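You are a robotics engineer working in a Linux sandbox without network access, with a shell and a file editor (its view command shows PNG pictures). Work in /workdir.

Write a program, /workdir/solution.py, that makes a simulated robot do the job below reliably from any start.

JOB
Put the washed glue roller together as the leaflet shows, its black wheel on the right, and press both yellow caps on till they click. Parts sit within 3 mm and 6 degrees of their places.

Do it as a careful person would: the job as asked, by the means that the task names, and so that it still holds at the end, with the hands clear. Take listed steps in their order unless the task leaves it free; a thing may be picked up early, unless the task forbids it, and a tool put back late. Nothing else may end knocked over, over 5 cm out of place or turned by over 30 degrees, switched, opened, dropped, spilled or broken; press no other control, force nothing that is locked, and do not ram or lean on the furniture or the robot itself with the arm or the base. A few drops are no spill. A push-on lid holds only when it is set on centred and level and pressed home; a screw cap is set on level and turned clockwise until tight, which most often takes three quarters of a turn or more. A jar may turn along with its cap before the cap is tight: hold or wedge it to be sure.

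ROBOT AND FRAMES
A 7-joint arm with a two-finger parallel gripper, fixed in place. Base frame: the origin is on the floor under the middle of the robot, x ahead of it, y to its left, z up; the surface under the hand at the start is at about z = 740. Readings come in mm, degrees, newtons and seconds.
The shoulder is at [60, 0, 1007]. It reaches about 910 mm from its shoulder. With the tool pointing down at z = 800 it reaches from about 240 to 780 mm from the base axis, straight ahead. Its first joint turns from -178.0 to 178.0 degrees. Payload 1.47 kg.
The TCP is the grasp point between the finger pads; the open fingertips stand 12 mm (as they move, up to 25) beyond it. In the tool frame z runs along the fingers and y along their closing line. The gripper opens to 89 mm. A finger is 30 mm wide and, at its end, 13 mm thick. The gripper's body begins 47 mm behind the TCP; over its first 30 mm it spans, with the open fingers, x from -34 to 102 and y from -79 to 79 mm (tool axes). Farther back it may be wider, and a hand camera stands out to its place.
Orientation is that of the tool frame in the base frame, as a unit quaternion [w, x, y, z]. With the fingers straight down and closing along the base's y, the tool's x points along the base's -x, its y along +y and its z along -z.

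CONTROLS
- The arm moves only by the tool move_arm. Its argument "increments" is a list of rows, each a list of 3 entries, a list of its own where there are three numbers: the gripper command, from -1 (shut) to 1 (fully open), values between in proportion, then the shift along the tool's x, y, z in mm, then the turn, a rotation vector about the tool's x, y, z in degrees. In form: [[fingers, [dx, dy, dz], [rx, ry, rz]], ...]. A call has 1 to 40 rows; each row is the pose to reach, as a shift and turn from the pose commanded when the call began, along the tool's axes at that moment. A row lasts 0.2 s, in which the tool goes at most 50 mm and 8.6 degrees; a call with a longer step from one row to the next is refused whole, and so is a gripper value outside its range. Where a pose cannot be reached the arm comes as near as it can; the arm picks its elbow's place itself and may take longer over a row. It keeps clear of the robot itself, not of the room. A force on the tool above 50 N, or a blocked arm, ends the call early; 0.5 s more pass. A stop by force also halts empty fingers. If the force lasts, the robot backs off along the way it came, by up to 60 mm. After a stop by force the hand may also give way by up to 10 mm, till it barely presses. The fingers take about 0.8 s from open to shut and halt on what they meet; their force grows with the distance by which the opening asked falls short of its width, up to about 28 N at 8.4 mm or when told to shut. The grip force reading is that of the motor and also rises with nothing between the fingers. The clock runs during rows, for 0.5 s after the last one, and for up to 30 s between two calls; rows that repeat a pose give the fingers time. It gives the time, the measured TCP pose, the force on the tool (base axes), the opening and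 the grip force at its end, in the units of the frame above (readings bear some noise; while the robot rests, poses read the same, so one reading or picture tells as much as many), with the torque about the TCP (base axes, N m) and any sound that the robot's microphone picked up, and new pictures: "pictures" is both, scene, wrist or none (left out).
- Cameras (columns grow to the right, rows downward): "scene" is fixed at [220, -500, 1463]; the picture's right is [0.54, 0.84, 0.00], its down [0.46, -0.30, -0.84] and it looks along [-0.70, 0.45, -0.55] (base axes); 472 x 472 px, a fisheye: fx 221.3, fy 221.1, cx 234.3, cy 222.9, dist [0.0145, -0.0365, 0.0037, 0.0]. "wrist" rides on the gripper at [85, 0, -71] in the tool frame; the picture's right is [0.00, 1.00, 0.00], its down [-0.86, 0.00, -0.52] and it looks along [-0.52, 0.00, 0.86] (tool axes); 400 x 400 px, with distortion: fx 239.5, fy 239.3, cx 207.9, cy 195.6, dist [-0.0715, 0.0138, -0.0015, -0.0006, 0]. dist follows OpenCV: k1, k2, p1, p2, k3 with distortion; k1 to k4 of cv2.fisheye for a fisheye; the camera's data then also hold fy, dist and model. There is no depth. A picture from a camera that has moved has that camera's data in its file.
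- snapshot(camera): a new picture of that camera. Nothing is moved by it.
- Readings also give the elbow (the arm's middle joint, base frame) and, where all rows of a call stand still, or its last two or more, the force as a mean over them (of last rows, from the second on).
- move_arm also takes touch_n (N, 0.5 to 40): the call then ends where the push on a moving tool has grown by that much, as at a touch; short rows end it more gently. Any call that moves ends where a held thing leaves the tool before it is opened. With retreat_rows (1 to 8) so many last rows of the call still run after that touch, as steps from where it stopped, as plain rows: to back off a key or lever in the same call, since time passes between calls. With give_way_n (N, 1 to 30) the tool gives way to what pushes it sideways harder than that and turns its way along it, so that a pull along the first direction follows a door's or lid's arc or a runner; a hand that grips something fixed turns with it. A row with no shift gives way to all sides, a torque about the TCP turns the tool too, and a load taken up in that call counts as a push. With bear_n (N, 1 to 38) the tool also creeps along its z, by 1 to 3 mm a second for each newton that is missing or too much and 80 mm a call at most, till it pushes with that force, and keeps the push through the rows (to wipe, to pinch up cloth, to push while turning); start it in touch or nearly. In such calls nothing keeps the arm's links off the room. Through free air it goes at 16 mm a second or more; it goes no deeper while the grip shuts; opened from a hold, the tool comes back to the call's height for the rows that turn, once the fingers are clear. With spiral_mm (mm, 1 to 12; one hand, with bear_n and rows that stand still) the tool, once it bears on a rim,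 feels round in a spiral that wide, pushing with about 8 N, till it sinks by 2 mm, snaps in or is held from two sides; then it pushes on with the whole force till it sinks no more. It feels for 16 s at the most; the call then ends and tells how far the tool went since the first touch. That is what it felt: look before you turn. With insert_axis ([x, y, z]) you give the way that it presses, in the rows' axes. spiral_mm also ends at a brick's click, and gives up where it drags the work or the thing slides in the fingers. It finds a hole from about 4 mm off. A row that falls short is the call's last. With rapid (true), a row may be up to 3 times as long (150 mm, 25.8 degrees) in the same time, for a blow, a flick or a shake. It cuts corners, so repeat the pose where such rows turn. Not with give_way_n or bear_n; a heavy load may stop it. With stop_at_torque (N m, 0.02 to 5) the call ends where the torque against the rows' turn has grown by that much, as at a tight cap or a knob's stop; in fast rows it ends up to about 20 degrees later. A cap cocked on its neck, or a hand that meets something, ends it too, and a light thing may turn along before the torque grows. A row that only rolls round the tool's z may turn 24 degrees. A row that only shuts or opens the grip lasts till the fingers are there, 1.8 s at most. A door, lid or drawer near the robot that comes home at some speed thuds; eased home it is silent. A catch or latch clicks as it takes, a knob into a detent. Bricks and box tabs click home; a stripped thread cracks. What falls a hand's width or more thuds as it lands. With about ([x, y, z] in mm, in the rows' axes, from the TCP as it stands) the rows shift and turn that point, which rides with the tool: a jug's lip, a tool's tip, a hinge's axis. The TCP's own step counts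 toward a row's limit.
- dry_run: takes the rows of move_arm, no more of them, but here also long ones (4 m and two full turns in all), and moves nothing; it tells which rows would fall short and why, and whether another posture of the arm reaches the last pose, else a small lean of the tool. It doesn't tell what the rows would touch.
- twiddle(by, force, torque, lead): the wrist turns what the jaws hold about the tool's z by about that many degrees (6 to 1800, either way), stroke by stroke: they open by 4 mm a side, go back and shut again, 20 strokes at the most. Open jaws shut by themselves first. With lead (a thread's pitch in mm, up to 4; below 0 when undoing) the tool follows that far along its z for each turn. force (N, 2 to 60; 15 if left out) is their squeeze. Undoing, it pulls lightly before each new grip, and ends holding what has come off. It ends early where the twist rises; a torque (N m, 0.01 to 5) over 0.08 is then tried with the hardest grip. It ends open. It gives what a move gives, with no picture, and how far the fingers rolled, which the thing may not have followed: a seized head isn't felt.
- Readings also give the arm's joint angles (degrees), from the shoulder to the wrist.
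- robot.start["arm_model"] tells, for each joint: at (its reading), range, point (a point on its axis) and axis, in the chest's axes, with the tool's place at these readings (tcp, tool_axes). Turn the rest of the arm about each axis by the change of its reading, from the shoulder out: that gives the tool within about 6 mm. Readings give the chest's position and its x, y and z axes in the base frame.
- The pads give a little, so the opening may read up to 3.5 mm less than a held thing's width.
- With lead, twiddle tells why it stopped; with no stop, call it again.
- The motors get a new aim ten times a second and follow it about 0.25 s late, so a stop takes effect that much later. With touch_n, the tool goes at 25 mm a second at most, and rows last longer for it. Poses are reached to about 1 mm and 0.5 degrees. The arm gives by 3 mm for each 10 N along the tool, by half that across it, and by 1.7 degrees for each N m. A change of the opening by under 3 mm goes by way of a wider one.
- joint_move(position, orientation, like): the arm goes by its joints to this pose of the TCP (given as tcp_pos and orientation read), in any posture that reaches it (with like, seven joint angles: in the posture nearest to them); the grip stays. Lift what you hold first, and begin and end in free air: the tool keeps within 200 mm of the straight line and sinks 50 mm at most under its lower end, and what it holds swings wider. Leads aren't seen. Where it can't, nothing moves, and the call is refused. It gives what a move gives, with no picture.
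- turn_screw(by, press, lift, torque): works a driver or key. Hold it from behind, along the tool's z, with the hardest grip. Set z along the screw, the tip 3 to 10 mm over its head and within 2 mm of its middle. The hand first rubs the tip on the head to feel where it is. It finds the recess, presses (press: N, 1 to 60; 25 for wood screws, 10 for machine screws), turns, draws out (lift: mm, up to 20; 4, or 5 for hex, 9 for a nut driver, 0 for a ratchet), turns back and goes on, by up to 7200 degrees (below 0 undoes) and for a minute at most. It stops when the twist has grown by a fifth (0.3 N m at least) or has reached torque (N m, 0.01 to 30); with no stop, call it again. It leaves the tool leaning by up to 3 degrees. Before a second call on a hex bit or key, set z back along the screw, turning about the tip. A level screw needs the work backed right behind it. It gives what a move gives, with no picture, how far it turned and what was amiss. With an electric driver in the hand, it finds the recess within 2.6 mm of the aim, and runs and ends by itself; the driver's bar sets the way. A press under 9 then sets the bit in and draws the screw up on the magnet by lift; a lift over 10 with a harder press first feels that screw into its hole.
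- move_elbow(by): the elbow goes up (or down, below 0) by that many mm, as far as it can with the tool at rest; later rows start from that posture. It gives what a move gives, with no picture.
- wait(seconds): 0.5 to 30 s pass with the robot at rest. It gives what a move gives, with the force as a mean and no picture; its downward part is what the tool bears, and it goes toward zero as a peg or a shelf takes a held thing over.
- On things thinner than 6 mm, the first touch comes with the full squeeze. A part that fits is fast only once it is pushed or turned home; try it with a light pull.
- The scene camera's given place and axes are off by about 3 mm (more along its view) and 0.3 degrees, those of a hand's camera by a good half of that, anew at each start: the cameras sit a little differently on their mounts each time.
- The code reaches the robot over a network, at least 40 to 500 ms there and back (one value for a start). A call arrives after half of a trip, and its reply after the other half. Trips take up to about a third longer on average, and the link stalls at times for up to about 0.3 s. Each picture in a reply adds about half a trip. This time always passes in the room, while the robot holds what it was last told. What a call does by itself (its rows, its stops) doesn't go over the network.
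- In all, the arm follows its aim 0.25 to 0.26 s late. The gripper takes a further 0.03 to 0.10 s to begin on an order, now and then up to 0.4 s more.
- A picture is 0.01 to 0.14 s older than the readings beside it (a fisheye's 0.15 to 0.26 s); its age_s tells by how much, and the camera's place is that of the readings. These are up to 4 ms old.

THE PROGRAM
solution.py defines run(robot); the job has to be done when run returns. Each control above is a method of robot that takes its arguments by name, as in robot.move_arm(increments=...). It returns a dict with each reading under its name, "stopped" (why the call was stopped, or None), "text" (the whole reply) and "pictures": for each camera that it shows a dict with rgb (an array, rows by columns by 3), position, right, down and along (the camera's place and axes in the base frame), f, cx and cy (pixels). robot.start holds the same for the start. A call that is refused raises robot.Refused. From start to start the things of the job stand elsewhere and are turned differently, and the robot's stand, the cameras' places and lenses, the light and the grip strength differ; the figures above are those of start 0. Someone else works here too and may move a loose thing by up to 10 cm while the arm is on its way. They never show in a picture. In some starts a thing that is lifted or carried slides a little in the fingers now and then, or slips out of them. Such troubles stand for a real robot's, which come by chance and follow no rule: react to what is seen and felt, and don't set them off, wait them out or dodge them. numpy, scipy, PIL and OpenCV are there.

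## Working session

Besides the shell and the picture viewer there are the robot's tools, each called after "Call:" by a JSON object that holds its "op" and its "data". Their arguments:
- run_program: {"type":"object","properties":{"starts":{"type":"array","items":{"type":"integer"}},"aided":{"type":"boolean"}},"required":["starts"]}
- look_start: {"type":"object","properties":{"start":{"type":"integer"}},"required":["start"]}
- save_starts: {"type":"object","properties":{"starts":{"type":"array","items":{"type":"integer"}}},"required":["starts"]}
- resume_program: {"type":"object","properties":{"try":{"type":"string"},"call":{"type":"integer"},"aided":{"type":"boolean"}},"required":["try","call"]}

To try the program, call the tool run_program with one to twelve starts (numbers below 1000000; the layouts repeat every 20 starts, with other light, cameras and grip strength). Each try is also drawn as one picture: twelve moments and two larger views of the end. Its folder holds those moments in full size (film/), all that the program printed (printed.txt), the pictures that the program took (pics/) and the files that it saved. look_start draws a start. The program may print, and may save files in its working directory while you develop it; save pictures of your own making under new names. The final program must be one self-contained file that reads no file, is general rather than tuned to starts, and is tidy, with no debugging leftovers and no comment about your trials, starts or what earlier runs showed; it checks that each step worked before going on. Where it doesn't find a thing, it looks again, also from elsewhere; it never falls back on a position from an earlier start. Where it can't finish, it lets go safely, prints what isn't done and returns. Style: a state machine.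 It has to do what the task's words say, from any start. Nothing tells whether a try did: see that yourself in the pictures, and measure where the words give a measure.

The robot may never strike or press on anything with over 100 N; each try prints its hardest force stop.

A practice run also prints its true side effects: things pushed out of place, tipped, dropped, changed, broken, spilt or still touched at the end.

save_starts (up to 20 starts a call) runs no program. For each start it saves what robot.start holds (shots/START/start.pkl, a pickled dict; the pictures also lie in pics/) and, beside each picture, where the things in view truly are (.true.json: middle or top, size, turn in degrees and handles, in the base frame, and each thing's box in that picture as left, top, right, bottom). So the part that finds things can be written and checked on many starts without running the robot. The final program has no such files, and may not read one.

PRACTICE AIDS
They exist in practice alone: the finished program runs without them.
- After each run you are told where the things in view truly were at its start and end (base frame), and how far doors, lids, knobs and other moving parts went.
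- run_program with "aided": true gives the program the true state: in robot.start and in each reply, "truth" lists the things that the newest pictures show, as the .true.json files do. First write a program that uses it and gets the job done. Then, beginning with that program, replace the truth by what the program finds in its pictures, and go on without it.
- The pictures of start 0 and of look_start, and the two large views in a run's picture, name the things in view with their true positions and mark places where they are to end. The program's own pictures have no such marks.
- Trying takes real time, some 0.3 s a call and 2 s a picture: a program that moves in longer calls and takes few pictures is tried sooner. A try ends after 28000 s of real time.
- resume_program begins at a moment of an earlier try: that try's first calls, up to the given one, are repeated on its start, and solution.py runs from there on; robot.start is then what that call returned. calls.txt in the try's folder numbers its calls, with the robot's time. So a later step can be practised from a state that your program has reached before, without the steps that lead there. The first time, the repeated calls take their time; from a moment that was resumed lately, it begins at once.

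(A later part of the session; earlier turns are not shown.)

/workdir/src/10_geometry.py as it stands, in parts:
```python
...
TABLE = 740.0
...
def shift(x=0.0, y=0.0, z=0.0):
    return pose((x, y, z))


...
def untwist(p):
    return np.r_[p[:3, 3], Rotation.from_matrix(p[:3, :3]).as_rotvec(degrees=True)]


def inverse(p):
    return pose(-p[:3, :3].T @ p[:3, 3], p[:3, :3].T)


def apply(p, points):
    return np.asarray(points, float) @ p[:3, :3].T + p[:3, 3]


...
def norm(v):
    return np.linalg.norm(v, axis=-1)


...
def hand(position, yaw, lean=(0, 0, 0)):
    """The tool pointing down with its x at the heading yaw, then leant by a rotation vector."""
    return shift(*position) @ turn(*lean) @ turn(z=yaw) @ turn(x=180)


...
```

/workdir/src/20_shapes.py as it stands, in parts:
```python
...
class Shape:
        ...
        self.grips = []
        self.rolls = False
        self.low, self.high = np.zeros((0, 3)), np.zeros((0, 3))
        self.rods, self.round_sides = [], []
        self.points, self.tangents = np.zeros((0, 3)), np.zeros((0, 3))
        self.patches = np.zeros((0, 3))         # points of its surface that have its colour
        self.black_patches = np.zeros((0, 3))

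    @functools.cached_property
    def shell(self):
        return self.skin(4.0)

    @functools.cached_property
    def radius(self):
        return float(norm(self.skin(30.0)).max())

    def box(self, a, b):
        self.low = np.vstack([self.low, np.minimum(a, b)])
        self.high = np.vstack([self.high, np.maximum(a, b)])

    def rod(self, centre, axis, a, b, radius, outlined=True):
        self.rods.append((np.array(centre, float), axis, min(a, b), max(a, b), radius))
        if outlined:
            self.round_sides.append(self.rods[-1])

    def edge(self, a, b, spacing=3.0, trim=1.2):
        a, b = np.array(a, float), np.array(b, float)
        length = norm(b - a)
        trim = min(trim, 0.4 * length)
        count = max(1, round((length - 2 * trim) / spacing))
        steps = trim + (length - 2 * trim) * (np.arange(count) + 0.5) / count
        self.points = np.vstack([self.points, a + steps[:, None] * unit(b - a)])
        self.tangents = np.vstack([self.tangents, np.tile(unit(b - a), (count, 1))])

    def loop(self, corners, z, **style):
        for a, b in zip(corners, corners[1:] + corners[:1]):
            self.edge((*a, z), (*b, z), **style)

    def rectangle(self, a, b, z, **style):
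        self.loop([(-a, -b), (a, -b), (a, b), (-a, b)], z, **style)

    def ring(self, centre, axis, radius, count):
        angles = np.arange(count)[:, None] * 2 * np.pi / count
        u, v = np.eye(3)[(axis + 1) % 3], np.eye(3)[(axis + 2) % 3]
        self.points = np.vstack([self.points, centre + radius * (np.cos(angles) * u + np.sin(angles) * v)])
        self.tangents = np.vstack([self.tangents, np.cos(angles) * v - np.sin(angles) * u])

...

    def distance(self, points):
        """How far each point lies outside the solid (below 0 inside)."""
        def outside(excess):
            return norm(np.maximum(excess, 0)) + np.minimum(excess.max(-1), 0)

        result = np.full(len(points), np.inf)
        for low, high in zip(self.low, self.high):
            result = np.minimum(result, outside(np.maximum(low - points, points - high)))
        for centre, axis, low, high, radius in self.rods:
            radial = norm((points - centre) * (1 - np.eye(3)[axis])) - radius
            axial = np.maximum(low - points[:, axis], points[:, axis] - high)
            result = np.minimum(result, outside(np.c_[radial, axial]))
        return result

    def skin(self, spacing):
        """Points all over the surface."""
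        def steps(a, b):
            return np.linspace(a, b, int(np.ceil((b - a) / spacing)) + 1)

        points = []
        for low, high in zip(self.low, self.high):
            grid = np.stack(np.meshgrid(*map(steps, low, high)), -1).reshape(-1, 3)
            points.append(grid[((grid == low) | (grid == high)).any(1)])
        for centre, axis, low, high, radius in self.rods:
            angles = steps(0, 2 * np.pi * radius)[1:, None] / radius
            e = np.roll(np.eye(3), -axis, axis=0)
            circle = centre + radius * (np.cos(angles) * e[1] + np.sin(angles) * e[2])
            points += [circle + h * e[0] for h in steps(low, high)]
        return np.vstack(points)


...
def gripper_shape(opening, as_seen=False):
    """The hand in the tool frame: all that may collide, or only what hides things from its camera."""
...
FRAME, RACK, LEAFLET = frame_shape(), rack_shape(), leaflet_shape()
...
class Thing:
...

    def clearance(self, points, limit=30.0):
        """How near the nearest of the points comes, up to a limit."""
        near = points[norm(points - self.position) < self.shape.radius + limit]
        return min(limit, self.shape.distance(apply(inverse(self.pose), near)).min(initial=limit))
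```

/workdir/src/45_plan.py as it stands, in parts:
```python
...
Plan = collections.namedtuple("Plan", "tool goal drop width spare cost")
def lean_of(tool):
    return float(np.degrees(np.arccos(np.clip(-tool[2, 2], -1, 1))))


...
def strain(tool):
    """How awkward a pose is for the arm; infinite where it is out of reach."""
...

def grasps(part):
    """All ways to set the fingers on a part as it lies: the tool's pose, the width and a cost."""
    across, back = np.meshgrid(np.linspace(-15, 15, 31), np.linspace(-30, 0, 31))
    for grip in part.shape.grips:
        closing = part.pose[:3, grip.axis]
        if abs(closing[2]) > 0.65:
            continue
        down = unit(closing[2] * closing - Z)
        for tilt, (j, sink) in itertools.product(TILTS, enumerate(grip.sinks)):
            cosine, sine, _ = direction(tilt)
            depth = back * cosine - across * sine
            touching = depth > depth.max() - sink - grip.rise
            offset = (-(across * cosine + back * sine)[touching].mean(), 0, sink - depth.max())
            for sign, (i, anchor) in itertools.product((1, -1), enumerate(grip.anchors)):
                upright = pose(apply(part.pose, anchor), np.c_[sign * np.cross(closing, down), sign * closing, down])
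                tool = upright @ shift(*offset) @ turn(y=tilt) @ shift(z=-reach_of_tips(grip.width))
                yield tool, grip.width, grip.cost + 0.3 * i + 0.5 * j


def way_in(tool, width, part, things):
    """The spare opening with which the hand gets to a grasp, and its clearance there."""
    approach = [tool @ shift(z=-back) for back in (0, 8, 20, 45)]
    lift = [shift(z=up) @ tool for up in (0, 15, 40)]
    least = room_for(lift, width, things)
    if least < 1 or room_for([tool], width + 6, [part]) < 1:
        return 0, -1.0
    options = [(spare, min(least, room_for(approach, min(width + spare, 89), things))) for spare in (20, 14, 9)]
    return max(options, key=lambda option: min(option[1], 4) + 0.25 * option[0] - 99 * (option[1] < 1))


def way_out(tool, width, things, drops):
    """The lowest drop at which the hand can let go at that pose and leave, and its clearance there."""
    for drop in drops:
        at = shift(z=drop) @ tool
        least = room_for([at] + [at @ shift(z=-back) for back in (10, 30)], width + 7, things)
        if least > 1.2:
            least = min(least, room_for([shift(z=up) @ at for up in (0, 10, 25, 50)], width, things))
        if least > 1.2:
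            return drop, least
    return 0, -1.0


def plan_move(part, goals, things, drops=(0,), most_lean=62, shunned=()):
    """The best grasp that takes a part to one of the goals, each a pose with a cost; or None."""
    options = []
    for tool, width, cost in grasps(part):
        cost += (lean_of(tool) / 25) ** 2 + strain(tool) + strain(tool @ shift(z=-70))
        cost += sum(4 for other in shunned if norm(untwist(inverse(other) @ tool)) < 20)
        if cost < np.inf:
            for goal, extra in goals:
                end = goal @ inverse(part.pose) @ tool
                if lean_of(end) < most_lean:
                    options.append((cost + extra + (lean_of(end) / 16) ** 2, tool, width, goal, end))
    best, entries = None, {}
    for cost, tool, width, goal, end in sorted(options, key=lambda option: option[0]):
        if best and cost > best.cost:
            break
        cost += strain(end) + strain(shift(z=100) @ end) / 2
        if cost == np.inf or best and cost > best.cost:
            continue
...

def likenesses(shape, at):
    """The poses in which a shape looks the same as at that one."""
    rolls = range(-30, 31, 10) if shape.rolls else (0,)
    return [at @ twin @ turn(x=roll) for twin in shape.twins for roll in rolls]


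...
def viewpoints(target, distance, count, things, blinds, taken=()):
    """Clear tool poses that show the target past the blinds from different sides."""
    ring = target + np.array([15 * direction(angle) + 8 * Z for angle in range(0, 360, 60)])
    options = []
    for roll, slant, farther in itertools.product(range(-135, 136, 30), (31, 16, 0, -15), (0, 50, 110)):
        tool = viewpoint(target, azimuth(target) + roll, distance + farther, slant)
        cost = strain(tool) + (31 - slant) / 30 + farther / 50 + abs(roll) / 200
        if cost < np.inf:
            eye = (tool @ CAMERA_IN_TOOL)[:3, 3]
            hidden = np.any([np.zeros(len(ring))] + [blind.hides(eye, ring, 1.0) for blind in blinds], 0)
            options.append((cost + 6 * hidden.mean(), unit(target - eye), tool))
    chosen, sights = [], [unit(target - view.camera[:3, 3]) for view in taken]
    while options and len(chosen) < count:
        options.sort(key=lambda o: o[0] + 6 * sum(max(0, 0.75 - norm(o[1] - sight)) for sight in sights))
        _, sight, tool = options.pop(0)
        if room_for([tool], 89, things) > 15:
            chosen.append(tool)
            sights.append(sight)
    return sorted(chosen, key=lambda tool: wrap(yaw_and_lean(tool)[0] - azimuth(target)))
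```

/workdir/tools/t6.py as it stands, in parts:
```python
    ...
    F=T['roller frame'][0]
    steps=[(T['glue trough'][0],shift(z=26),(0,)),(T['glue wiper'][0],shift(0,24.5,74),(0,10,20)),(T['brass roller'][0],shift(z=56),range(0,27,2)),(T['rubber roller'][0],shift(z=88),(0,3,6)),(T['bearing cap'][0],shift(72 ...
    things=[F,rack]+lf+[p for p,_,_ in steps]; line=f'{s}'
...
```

```bash
cd /workdir && python3 - <<'EOF'
p='src/20_shapes.py'; s=open(p).read()
s=s.replace('''    @functools.cached_property
    def radius(self):''','''    @functools.cached_property
    def bounds(self):
        return self.skin(6.0).min(0), self.skin(6.0).max(0)

    @functools.cached_property
    def radius(self):''')
a=s.index('    def distance(self, points):'); b=s.index('    def skin(')
s=s[:a]+'''    def clearance(self, points, limit):
        """How near the nearest of the points comes to the solid (below 0 inside), up to a limit."""
        def outside(excess):
            return (norm(np.maximum(excess, 0)) + np.minimum(excess.max(-1), 0)).min()

        points = points[((points > self.bounds[0] - limit) & (points < self.bounds[1] + limit)).all(1)]
        if not len(points):
            return limit
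        near = ((points.max(0) > self.low - limit) & (points.min(0) < self.high + limit)).all(1)
        gaps = [outside(np.maximum(low - points, points - high)) for low, high in zip(self.low[near], self.high[near])]
        for centre, axis, low, high, radius in self.rods:
            radial = norm((points - centre) * (1 - np.eye(3)[axis])) - radius
            gaps.append(outside(np.c_[radial, np.maximum(low - points[:, axis], points[:, axis] - high)]))
        return min(gaps + [limit])

'''+s[b:]
a=s.index('    def clearance(self, points, limit=30.0)')
s=s[:a].rstrip()+'\n'
s=s.replace('''        return self.skin(4.0)''','''        return self.skin(7.0)''')
open(p,'w').write(s)
p='src/45_plan.py'; s=open(p).read()
a=s.index('@functools.cache\ndef hand_points'); b=s.index('def grasps')
s=s[:a]+'''@functools.cache
def hand_points(opening):
    """Points on the fingers and on the body of the hand."""
    shape = gripper_shape(opening)
    fine, coarse = shape.skin(3.0), shape.skin(12.0)
    return fine[fine[:, 2] > -17], coarse[coarse[:, 2] <= -17]


def room_for(tools, opening, things, limit=5.0, load=None):
    """The least clearance, up to a limit, of the hand and its load at these poses.

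    It is below 0 also where they meet the table. The leaflet counts as nearer than it is.
    """
    least = limit
    clouds = [(points, points.mean(0), norm(points - points.mean(0)).max())
              for points in (*hand_points(round(opening)), load) if points is not None]
    for tool, (points, middle, radius) in itertools.product(tools, clouds):
        least = min(least, 20 * ((points @ tool[2, :3]).min() + tool[2, 3] - TABLE))
        for thing in things:
            berth = 8.0 * (thing.shape is LEAFLET)
            relative = inverse(thing.pose) @ tool
            low, high = thing.shape.bounds
            centre = apply(relative, middle)
            if least > 0 and norm(centre - np.clip(centre, low, high)) < radius + limit + berth:
                least = min(least, thing.shape.clearance(apply(relative, points), limit + berth) - berth)
        if least <= 0:
            break
    return least


'''+s[b:]
a=s.index('def way_in'); b=s.index('def likenesses')
s=s[:a]+'''def way_in(tool, width, part, things):
    """What it costs the hand to get to a grasp and lift off, and the spare opening that it takes."""
    least = room_for([shift(z=up) @ tool for up in (0, 15, 40)], width, things)
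    best = (np.inf, 0)
    if least > 1 and room_for([tool], width + 6, [part]) > 1:
        for spare in (20, 14, 9):
            room = min(least, room_for([tool @ shift(z=-back) for back in (0, 8, 20, 45)], min(width + spare, 89), things))
            if room > 1:
                best = min(best, (0.08 * (20 - spare) + 0.5 * max(0, 4 - room), spare))
            if room >= min(least, 4):
                break
    return best


def way_out(tool, width, things, drops):
    """What it costs the hand to let go at that pose and leave, and the drop that it takes."""
    best = (np.inf, 0)
    for drop in sorted(drops, reverse=True):
        at = shift(z=drop) @ tool
        room = room_for([at @ shift(z=-back) for back in (0, 15)], width + LET_GO, things, 3.0)
        if room < 0.3:
            break
        best = min(best, (0.12 * drop + 0.4 * (3 - room), drop))
    if best[0] < np.inf and room_for([shift(z=best[1] + up) @ tool for up in (10, 25, 50)], width + LET_GO, things) < 0.3:
        return np.inf, 0
    return best


def plan_move(part, goals, things, drops=(0,), most_lean=62, shunned=()):
    """The best grasp that takes a part to one of the goals, each a pose with a cost; or None."""
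    options = []
    for tool, width, cost in grasps(part):
        cost += (lean_of(tool) / 25) ** 2 + strain(tool) + strain(tool @ shift(z=-70))
        cost += sum(4 for other in shunned if norm(untwist(inverse(other) @ tool)) < 20)
        hold = inverse(part.pose) @ tool
        for goal, extra in goals if cost < np.inf else ():
            lean = lean_of(goal @ hold)
            if lean < most_lean:
                options.append((cost + extra + (lean / 16) ** 2, tool, width, goal, goal @ hold))
    best, entries, patience = Plan(None, None, 0, 0, 0, np.inf), {}, 150
    for cost, tool, width, goal, end in sorted(options, key=lambda option: option[0]):
        patience -= best.tool is not None
        if cost > best.cost or not patience:
            break
        cost += strain(end) + strain(shift(z=100) @ end) / 2
        if cost < best.cost and id(tool) not in entries:
            entries[id(tool)] = way_in(tool, width, part, things)
        entry, spare = entries.get(id(tool), (np.inf, 0))
        if cost + entry < best.cost:
            leaving, drop = way_out(end, width, things, drops)
            if cost + entry + leaving < best.cost:
                best = Plan(tool, goal, drop, width, spare, cost + entry + leaving)
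    return best if best.tool is not None else None


'''+s[b:]
s=s.replace('''TILTS =''','''LET_GO = 5.0        # how much wider than a part the fingers open to leave it
TILTS =''')
s=s.replace('room_for([tool], 89, things) > 15','room_for([tool], 89, things, 20.0) > 15')
open(p,'w').write(s)
p='tools/t6.py'; s=open(p).read()
s=s.replace('range(0,27,2)','range(0,28,3)').replace('shift(0,-56,71),(0,)','shift(0,-56,71),(0,2,4)')
open(p,'w').write(s)
EOF
export OMP_NUM_THREADS=1 OPENBLAS_NUM_THREADS=1; (timeout 500 python3 tools/t6.py "range(120,130)" >out/1.txt & timeout 500 python3 tools/t6.py "range(130,140)" > out/2.txt; wait); cat out/1.txt out/2.txt
```

```text
120 |gre w56+20 L12/12 d0 c1 1s |blu w3+20 L0/0 d0 c0 0s |bra w40+20 L0/10 d21 c4 3s |bla w24+20 L0/0 d0 c1 1s |yel w20+20 L18/18 d0 c4 0s |yel w20+20 L0/0 d0 c0 0s |bee w48+20 L0/0 d2 c0 1s
121 |gre w56+20 L12/12 d0 c2 1s |blu w32+20 L30/21 d0 c12 1s |bra w40+20 L0/10 d21 c4 3s |bla w24+20 L0/0 d0 c1 2s |yel w20+20 L6/6 d0 c0 1s |yel w20+20 L0/0 d0 c0 0s |bee w48+20 L0/0 d2 c0 1s
122 |gre w56+20 L12/12 d0 c1 1s |blu w3+20 L0/0 d0 c0 0s |bra w40+20 L0/10 d21 c4 3s |bla w24+20 L0/0 d0 c1 2s |yel w20+20 L0/0 d0 c0 0s |yel w20+20 L6/6 d0 c0 0s |bee w48+20 L0/0 d2 c1 1s
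123 |gre w56+20 L12/12 d0 c1 1s |blu w3+20 L0/0 d0 c0 0s |bra w40+20 L0/10 d21 c4 4s |bla w24+20 L0/0 d0 c1 2s |yel w20+20 L0/0 d0 c0 0s |yel w20+20 L0/0 d0 c0 1s |bee w48+20 L0/0 d2 c0 1s
124 |gre w56+20 L12/12 d0 c1 2s |blu w3+20 L0/0 d0 c0 1s |bra w40+20 L0/10 d21 c4 4s |bla w24+20 L0/0 d0 c1 1s |yel w20+20 L0/0 d0 c0 0s |yel w20+20 L0/0 d0 c0 0s |bee w48+20 L0/0 d2 c0 0s
125 |gre w56+20 L12/12 d0 c2 1s |blu w3+20 L0/0 d0 c0 0s |bra w40+20 L0/10 d21 c4 4s |bla w24+20 L0/0 d0 c1 1s |yel w20+20 L0/0 d0 c0 0s |yel w20+20 L0/0 d0 c0 0s |bee w48+20 L0/0 d2 c0 1s
126 |gre w56+20 L12/12 d0 c1 1s |blu w3+9 L6/6 d0 c2 1s |bra w40+20 L0/10 d21 c4 2s |bla w24+20 L0/0 d0 c1 1s |yel w20+20 L0/0 d0 c0 0s |yel w20+20 L30/30 d0 c6 0s |bee w48+20 L0/0 d2 c1 0s
127 |gre w56+20 L12/12 d0 c1 1s |blu w3+20 L0/0 d0 c0 0s |bra w40+20 L0/10 d21 c4 3s |bla w24+20 L0/0 d0 c1 1s |yel w20+20 L0/0 d0 c0 0s |yel w20+20 L12/12 d0 c1 0s |bee w48+20 L0/0 d2 c0 1s
128 |gre w56+20 L12/12 d0 c1 1s |blu w3+20 L0/0 d0 c0 0s |bra w40+20 L0/10 d21 c4 3s |bla w24+20 L0/0 d0 c1 1s |yel w20+20 L6/6 d0 c0 0s |yel w20+20 L0/0 d0 c0 0s |bee w48+20 L0/0 d2 c0 1s
129 |gre w56+20 L12/12 d0 c1 1s |blu w3+20 L0/0 d0 c0 0s |bra w40+20 L0/10 d21 c4 4s |bla w24+20 L0/0 d0 c1 2s |yel w20+20 L0/0 d0 c1 0s |yel w20+20 L0/0 d0 c0 0s |bee w48+20 L0/0 d2 c0 1s
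130 |gre w56+20 L12/12 d0 c1 1s |blu w3+20 L0/0 d0 c0 0s |bra w40+20 L0/10 d21 c4 3s |bla w24+20 L0/0 d0 c1 1s |yel w20+9 L30/30 d0 c8 0s |yel w20+20 L0/0 d0 c0 0s |bee w48+20 L0/0 d2 c0 1s
131 |gre w56+20 L12/12 d0 c1 1s |blu w3+20 L0/0 d0 c0 0s |bra w40+20 L0/10 d21 c4 3s |bla w24+20 L0/0 d0 c1 1s |yel NONE 0s |yel w20+20 L0/0 d0 c0 0s |bee w48+20 L6/6 d2 c1 0s
132 |gre w56+20 L12/12 d0 c1 1s |blu w3+20 L0/0 d0 c0 1s |bra w40+20 L0/10 d21 c4 4s |bla w24+20 L0/0 d0 c1 2s |yel w20+20 L6/6 d0 c0 0s |yel w20+20 L0/0 d0 c0 0s |bee w48+20 L0/0 d2 c0 0s
133 |gre w56+20 L12/12 d0 c1 1s |blu w3+20 L0/0 d0 c0 0s |bra w40+20 L0/10 d21 c4 4s |bla w24+20 L0/0 d0 c1 2s |yel w20+20 L0/0 d0 c2 0s |yel w20+20 L12/12 d0 c2 0s |bee w48+20 L12/12 d2 c1 0s
134 |gre w56+20 L12/12 d0 c1 2s |blu w3+20 L0/0 d0 c0 0s |bra w40+20 L0/10 d21 c4 4s |bla w24+20 L0/0 d0 c1 2s |yel w20+20 L18/18 d0 c3 0s |yel w20+20 L18/18 d0 c2 0s |bee w48+20 L0/0 d2 c0 1s
135 |gre w56+20 L12/12 d0 c1 1s |blu w3+20 L0/0 d0 c0 0s |bra w40+20 L0/10 d21 c4 4s |bla w24+20 L0/0 d0 c1 2s |yel w20+20 L18/18 d0 c2 0s |yel w28+20 L6/6 d0 c4 1s |bee w48+20 L0/0 d2 c0 0s
136 |gre w56+20 L12/12 d0 c2 1s |blu w3+20 L0/0 d0 c0 0s |bra w40+20 L0/10 d21 c4 2s |bla w24+20 L0/0 d0 c1 2s |yel w20+20 L0/0 d0 c0 0s |yel w20+20 L0/0 d0 c0 0s |bee w48+20 L0/0 d2 c0 0s
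137 |gre w56+20 L12/12 d0 c1 1s |blu w3+20 L0/0 d0 c0 0s |bra w40+20 L0/10 d21 c4 3s |bla w24+20 L0/0 d0 c1 1s |yel w20+20 L0/0 d0 c0 0s |yel w20+20 L6/6 d0 c0 0s |bee w48+20 L0/0 d2 c0 1s
138 |gre w56+20 L12/12 d0 c1 1s |blu w3+20 L0/0 d0 c0 0s |bra w40+20 L0/10 d21 c4 4s |bla w24+20 L0/0 d0 c1 1s |yel w20+20 L0/0 d0 c0 0s |yel w20+20 L0/0 d0 c0 0s |bee w48+20 L0/0 d2 c0 0s
139 |gre w56+20 L12/12 d0 c2 1s |blu w3+20 L0/0 d0 c0 1s |bra w40+20 L0/10 d21 c4 2s |bla w24+20 L0/0 d0 c1 1s |yel w20+20 L0/0 d0 c0 0s |yel w20+20 L0/0 d0 c0 0s |bee w48+20 L0/0 d2 c0 0s
```

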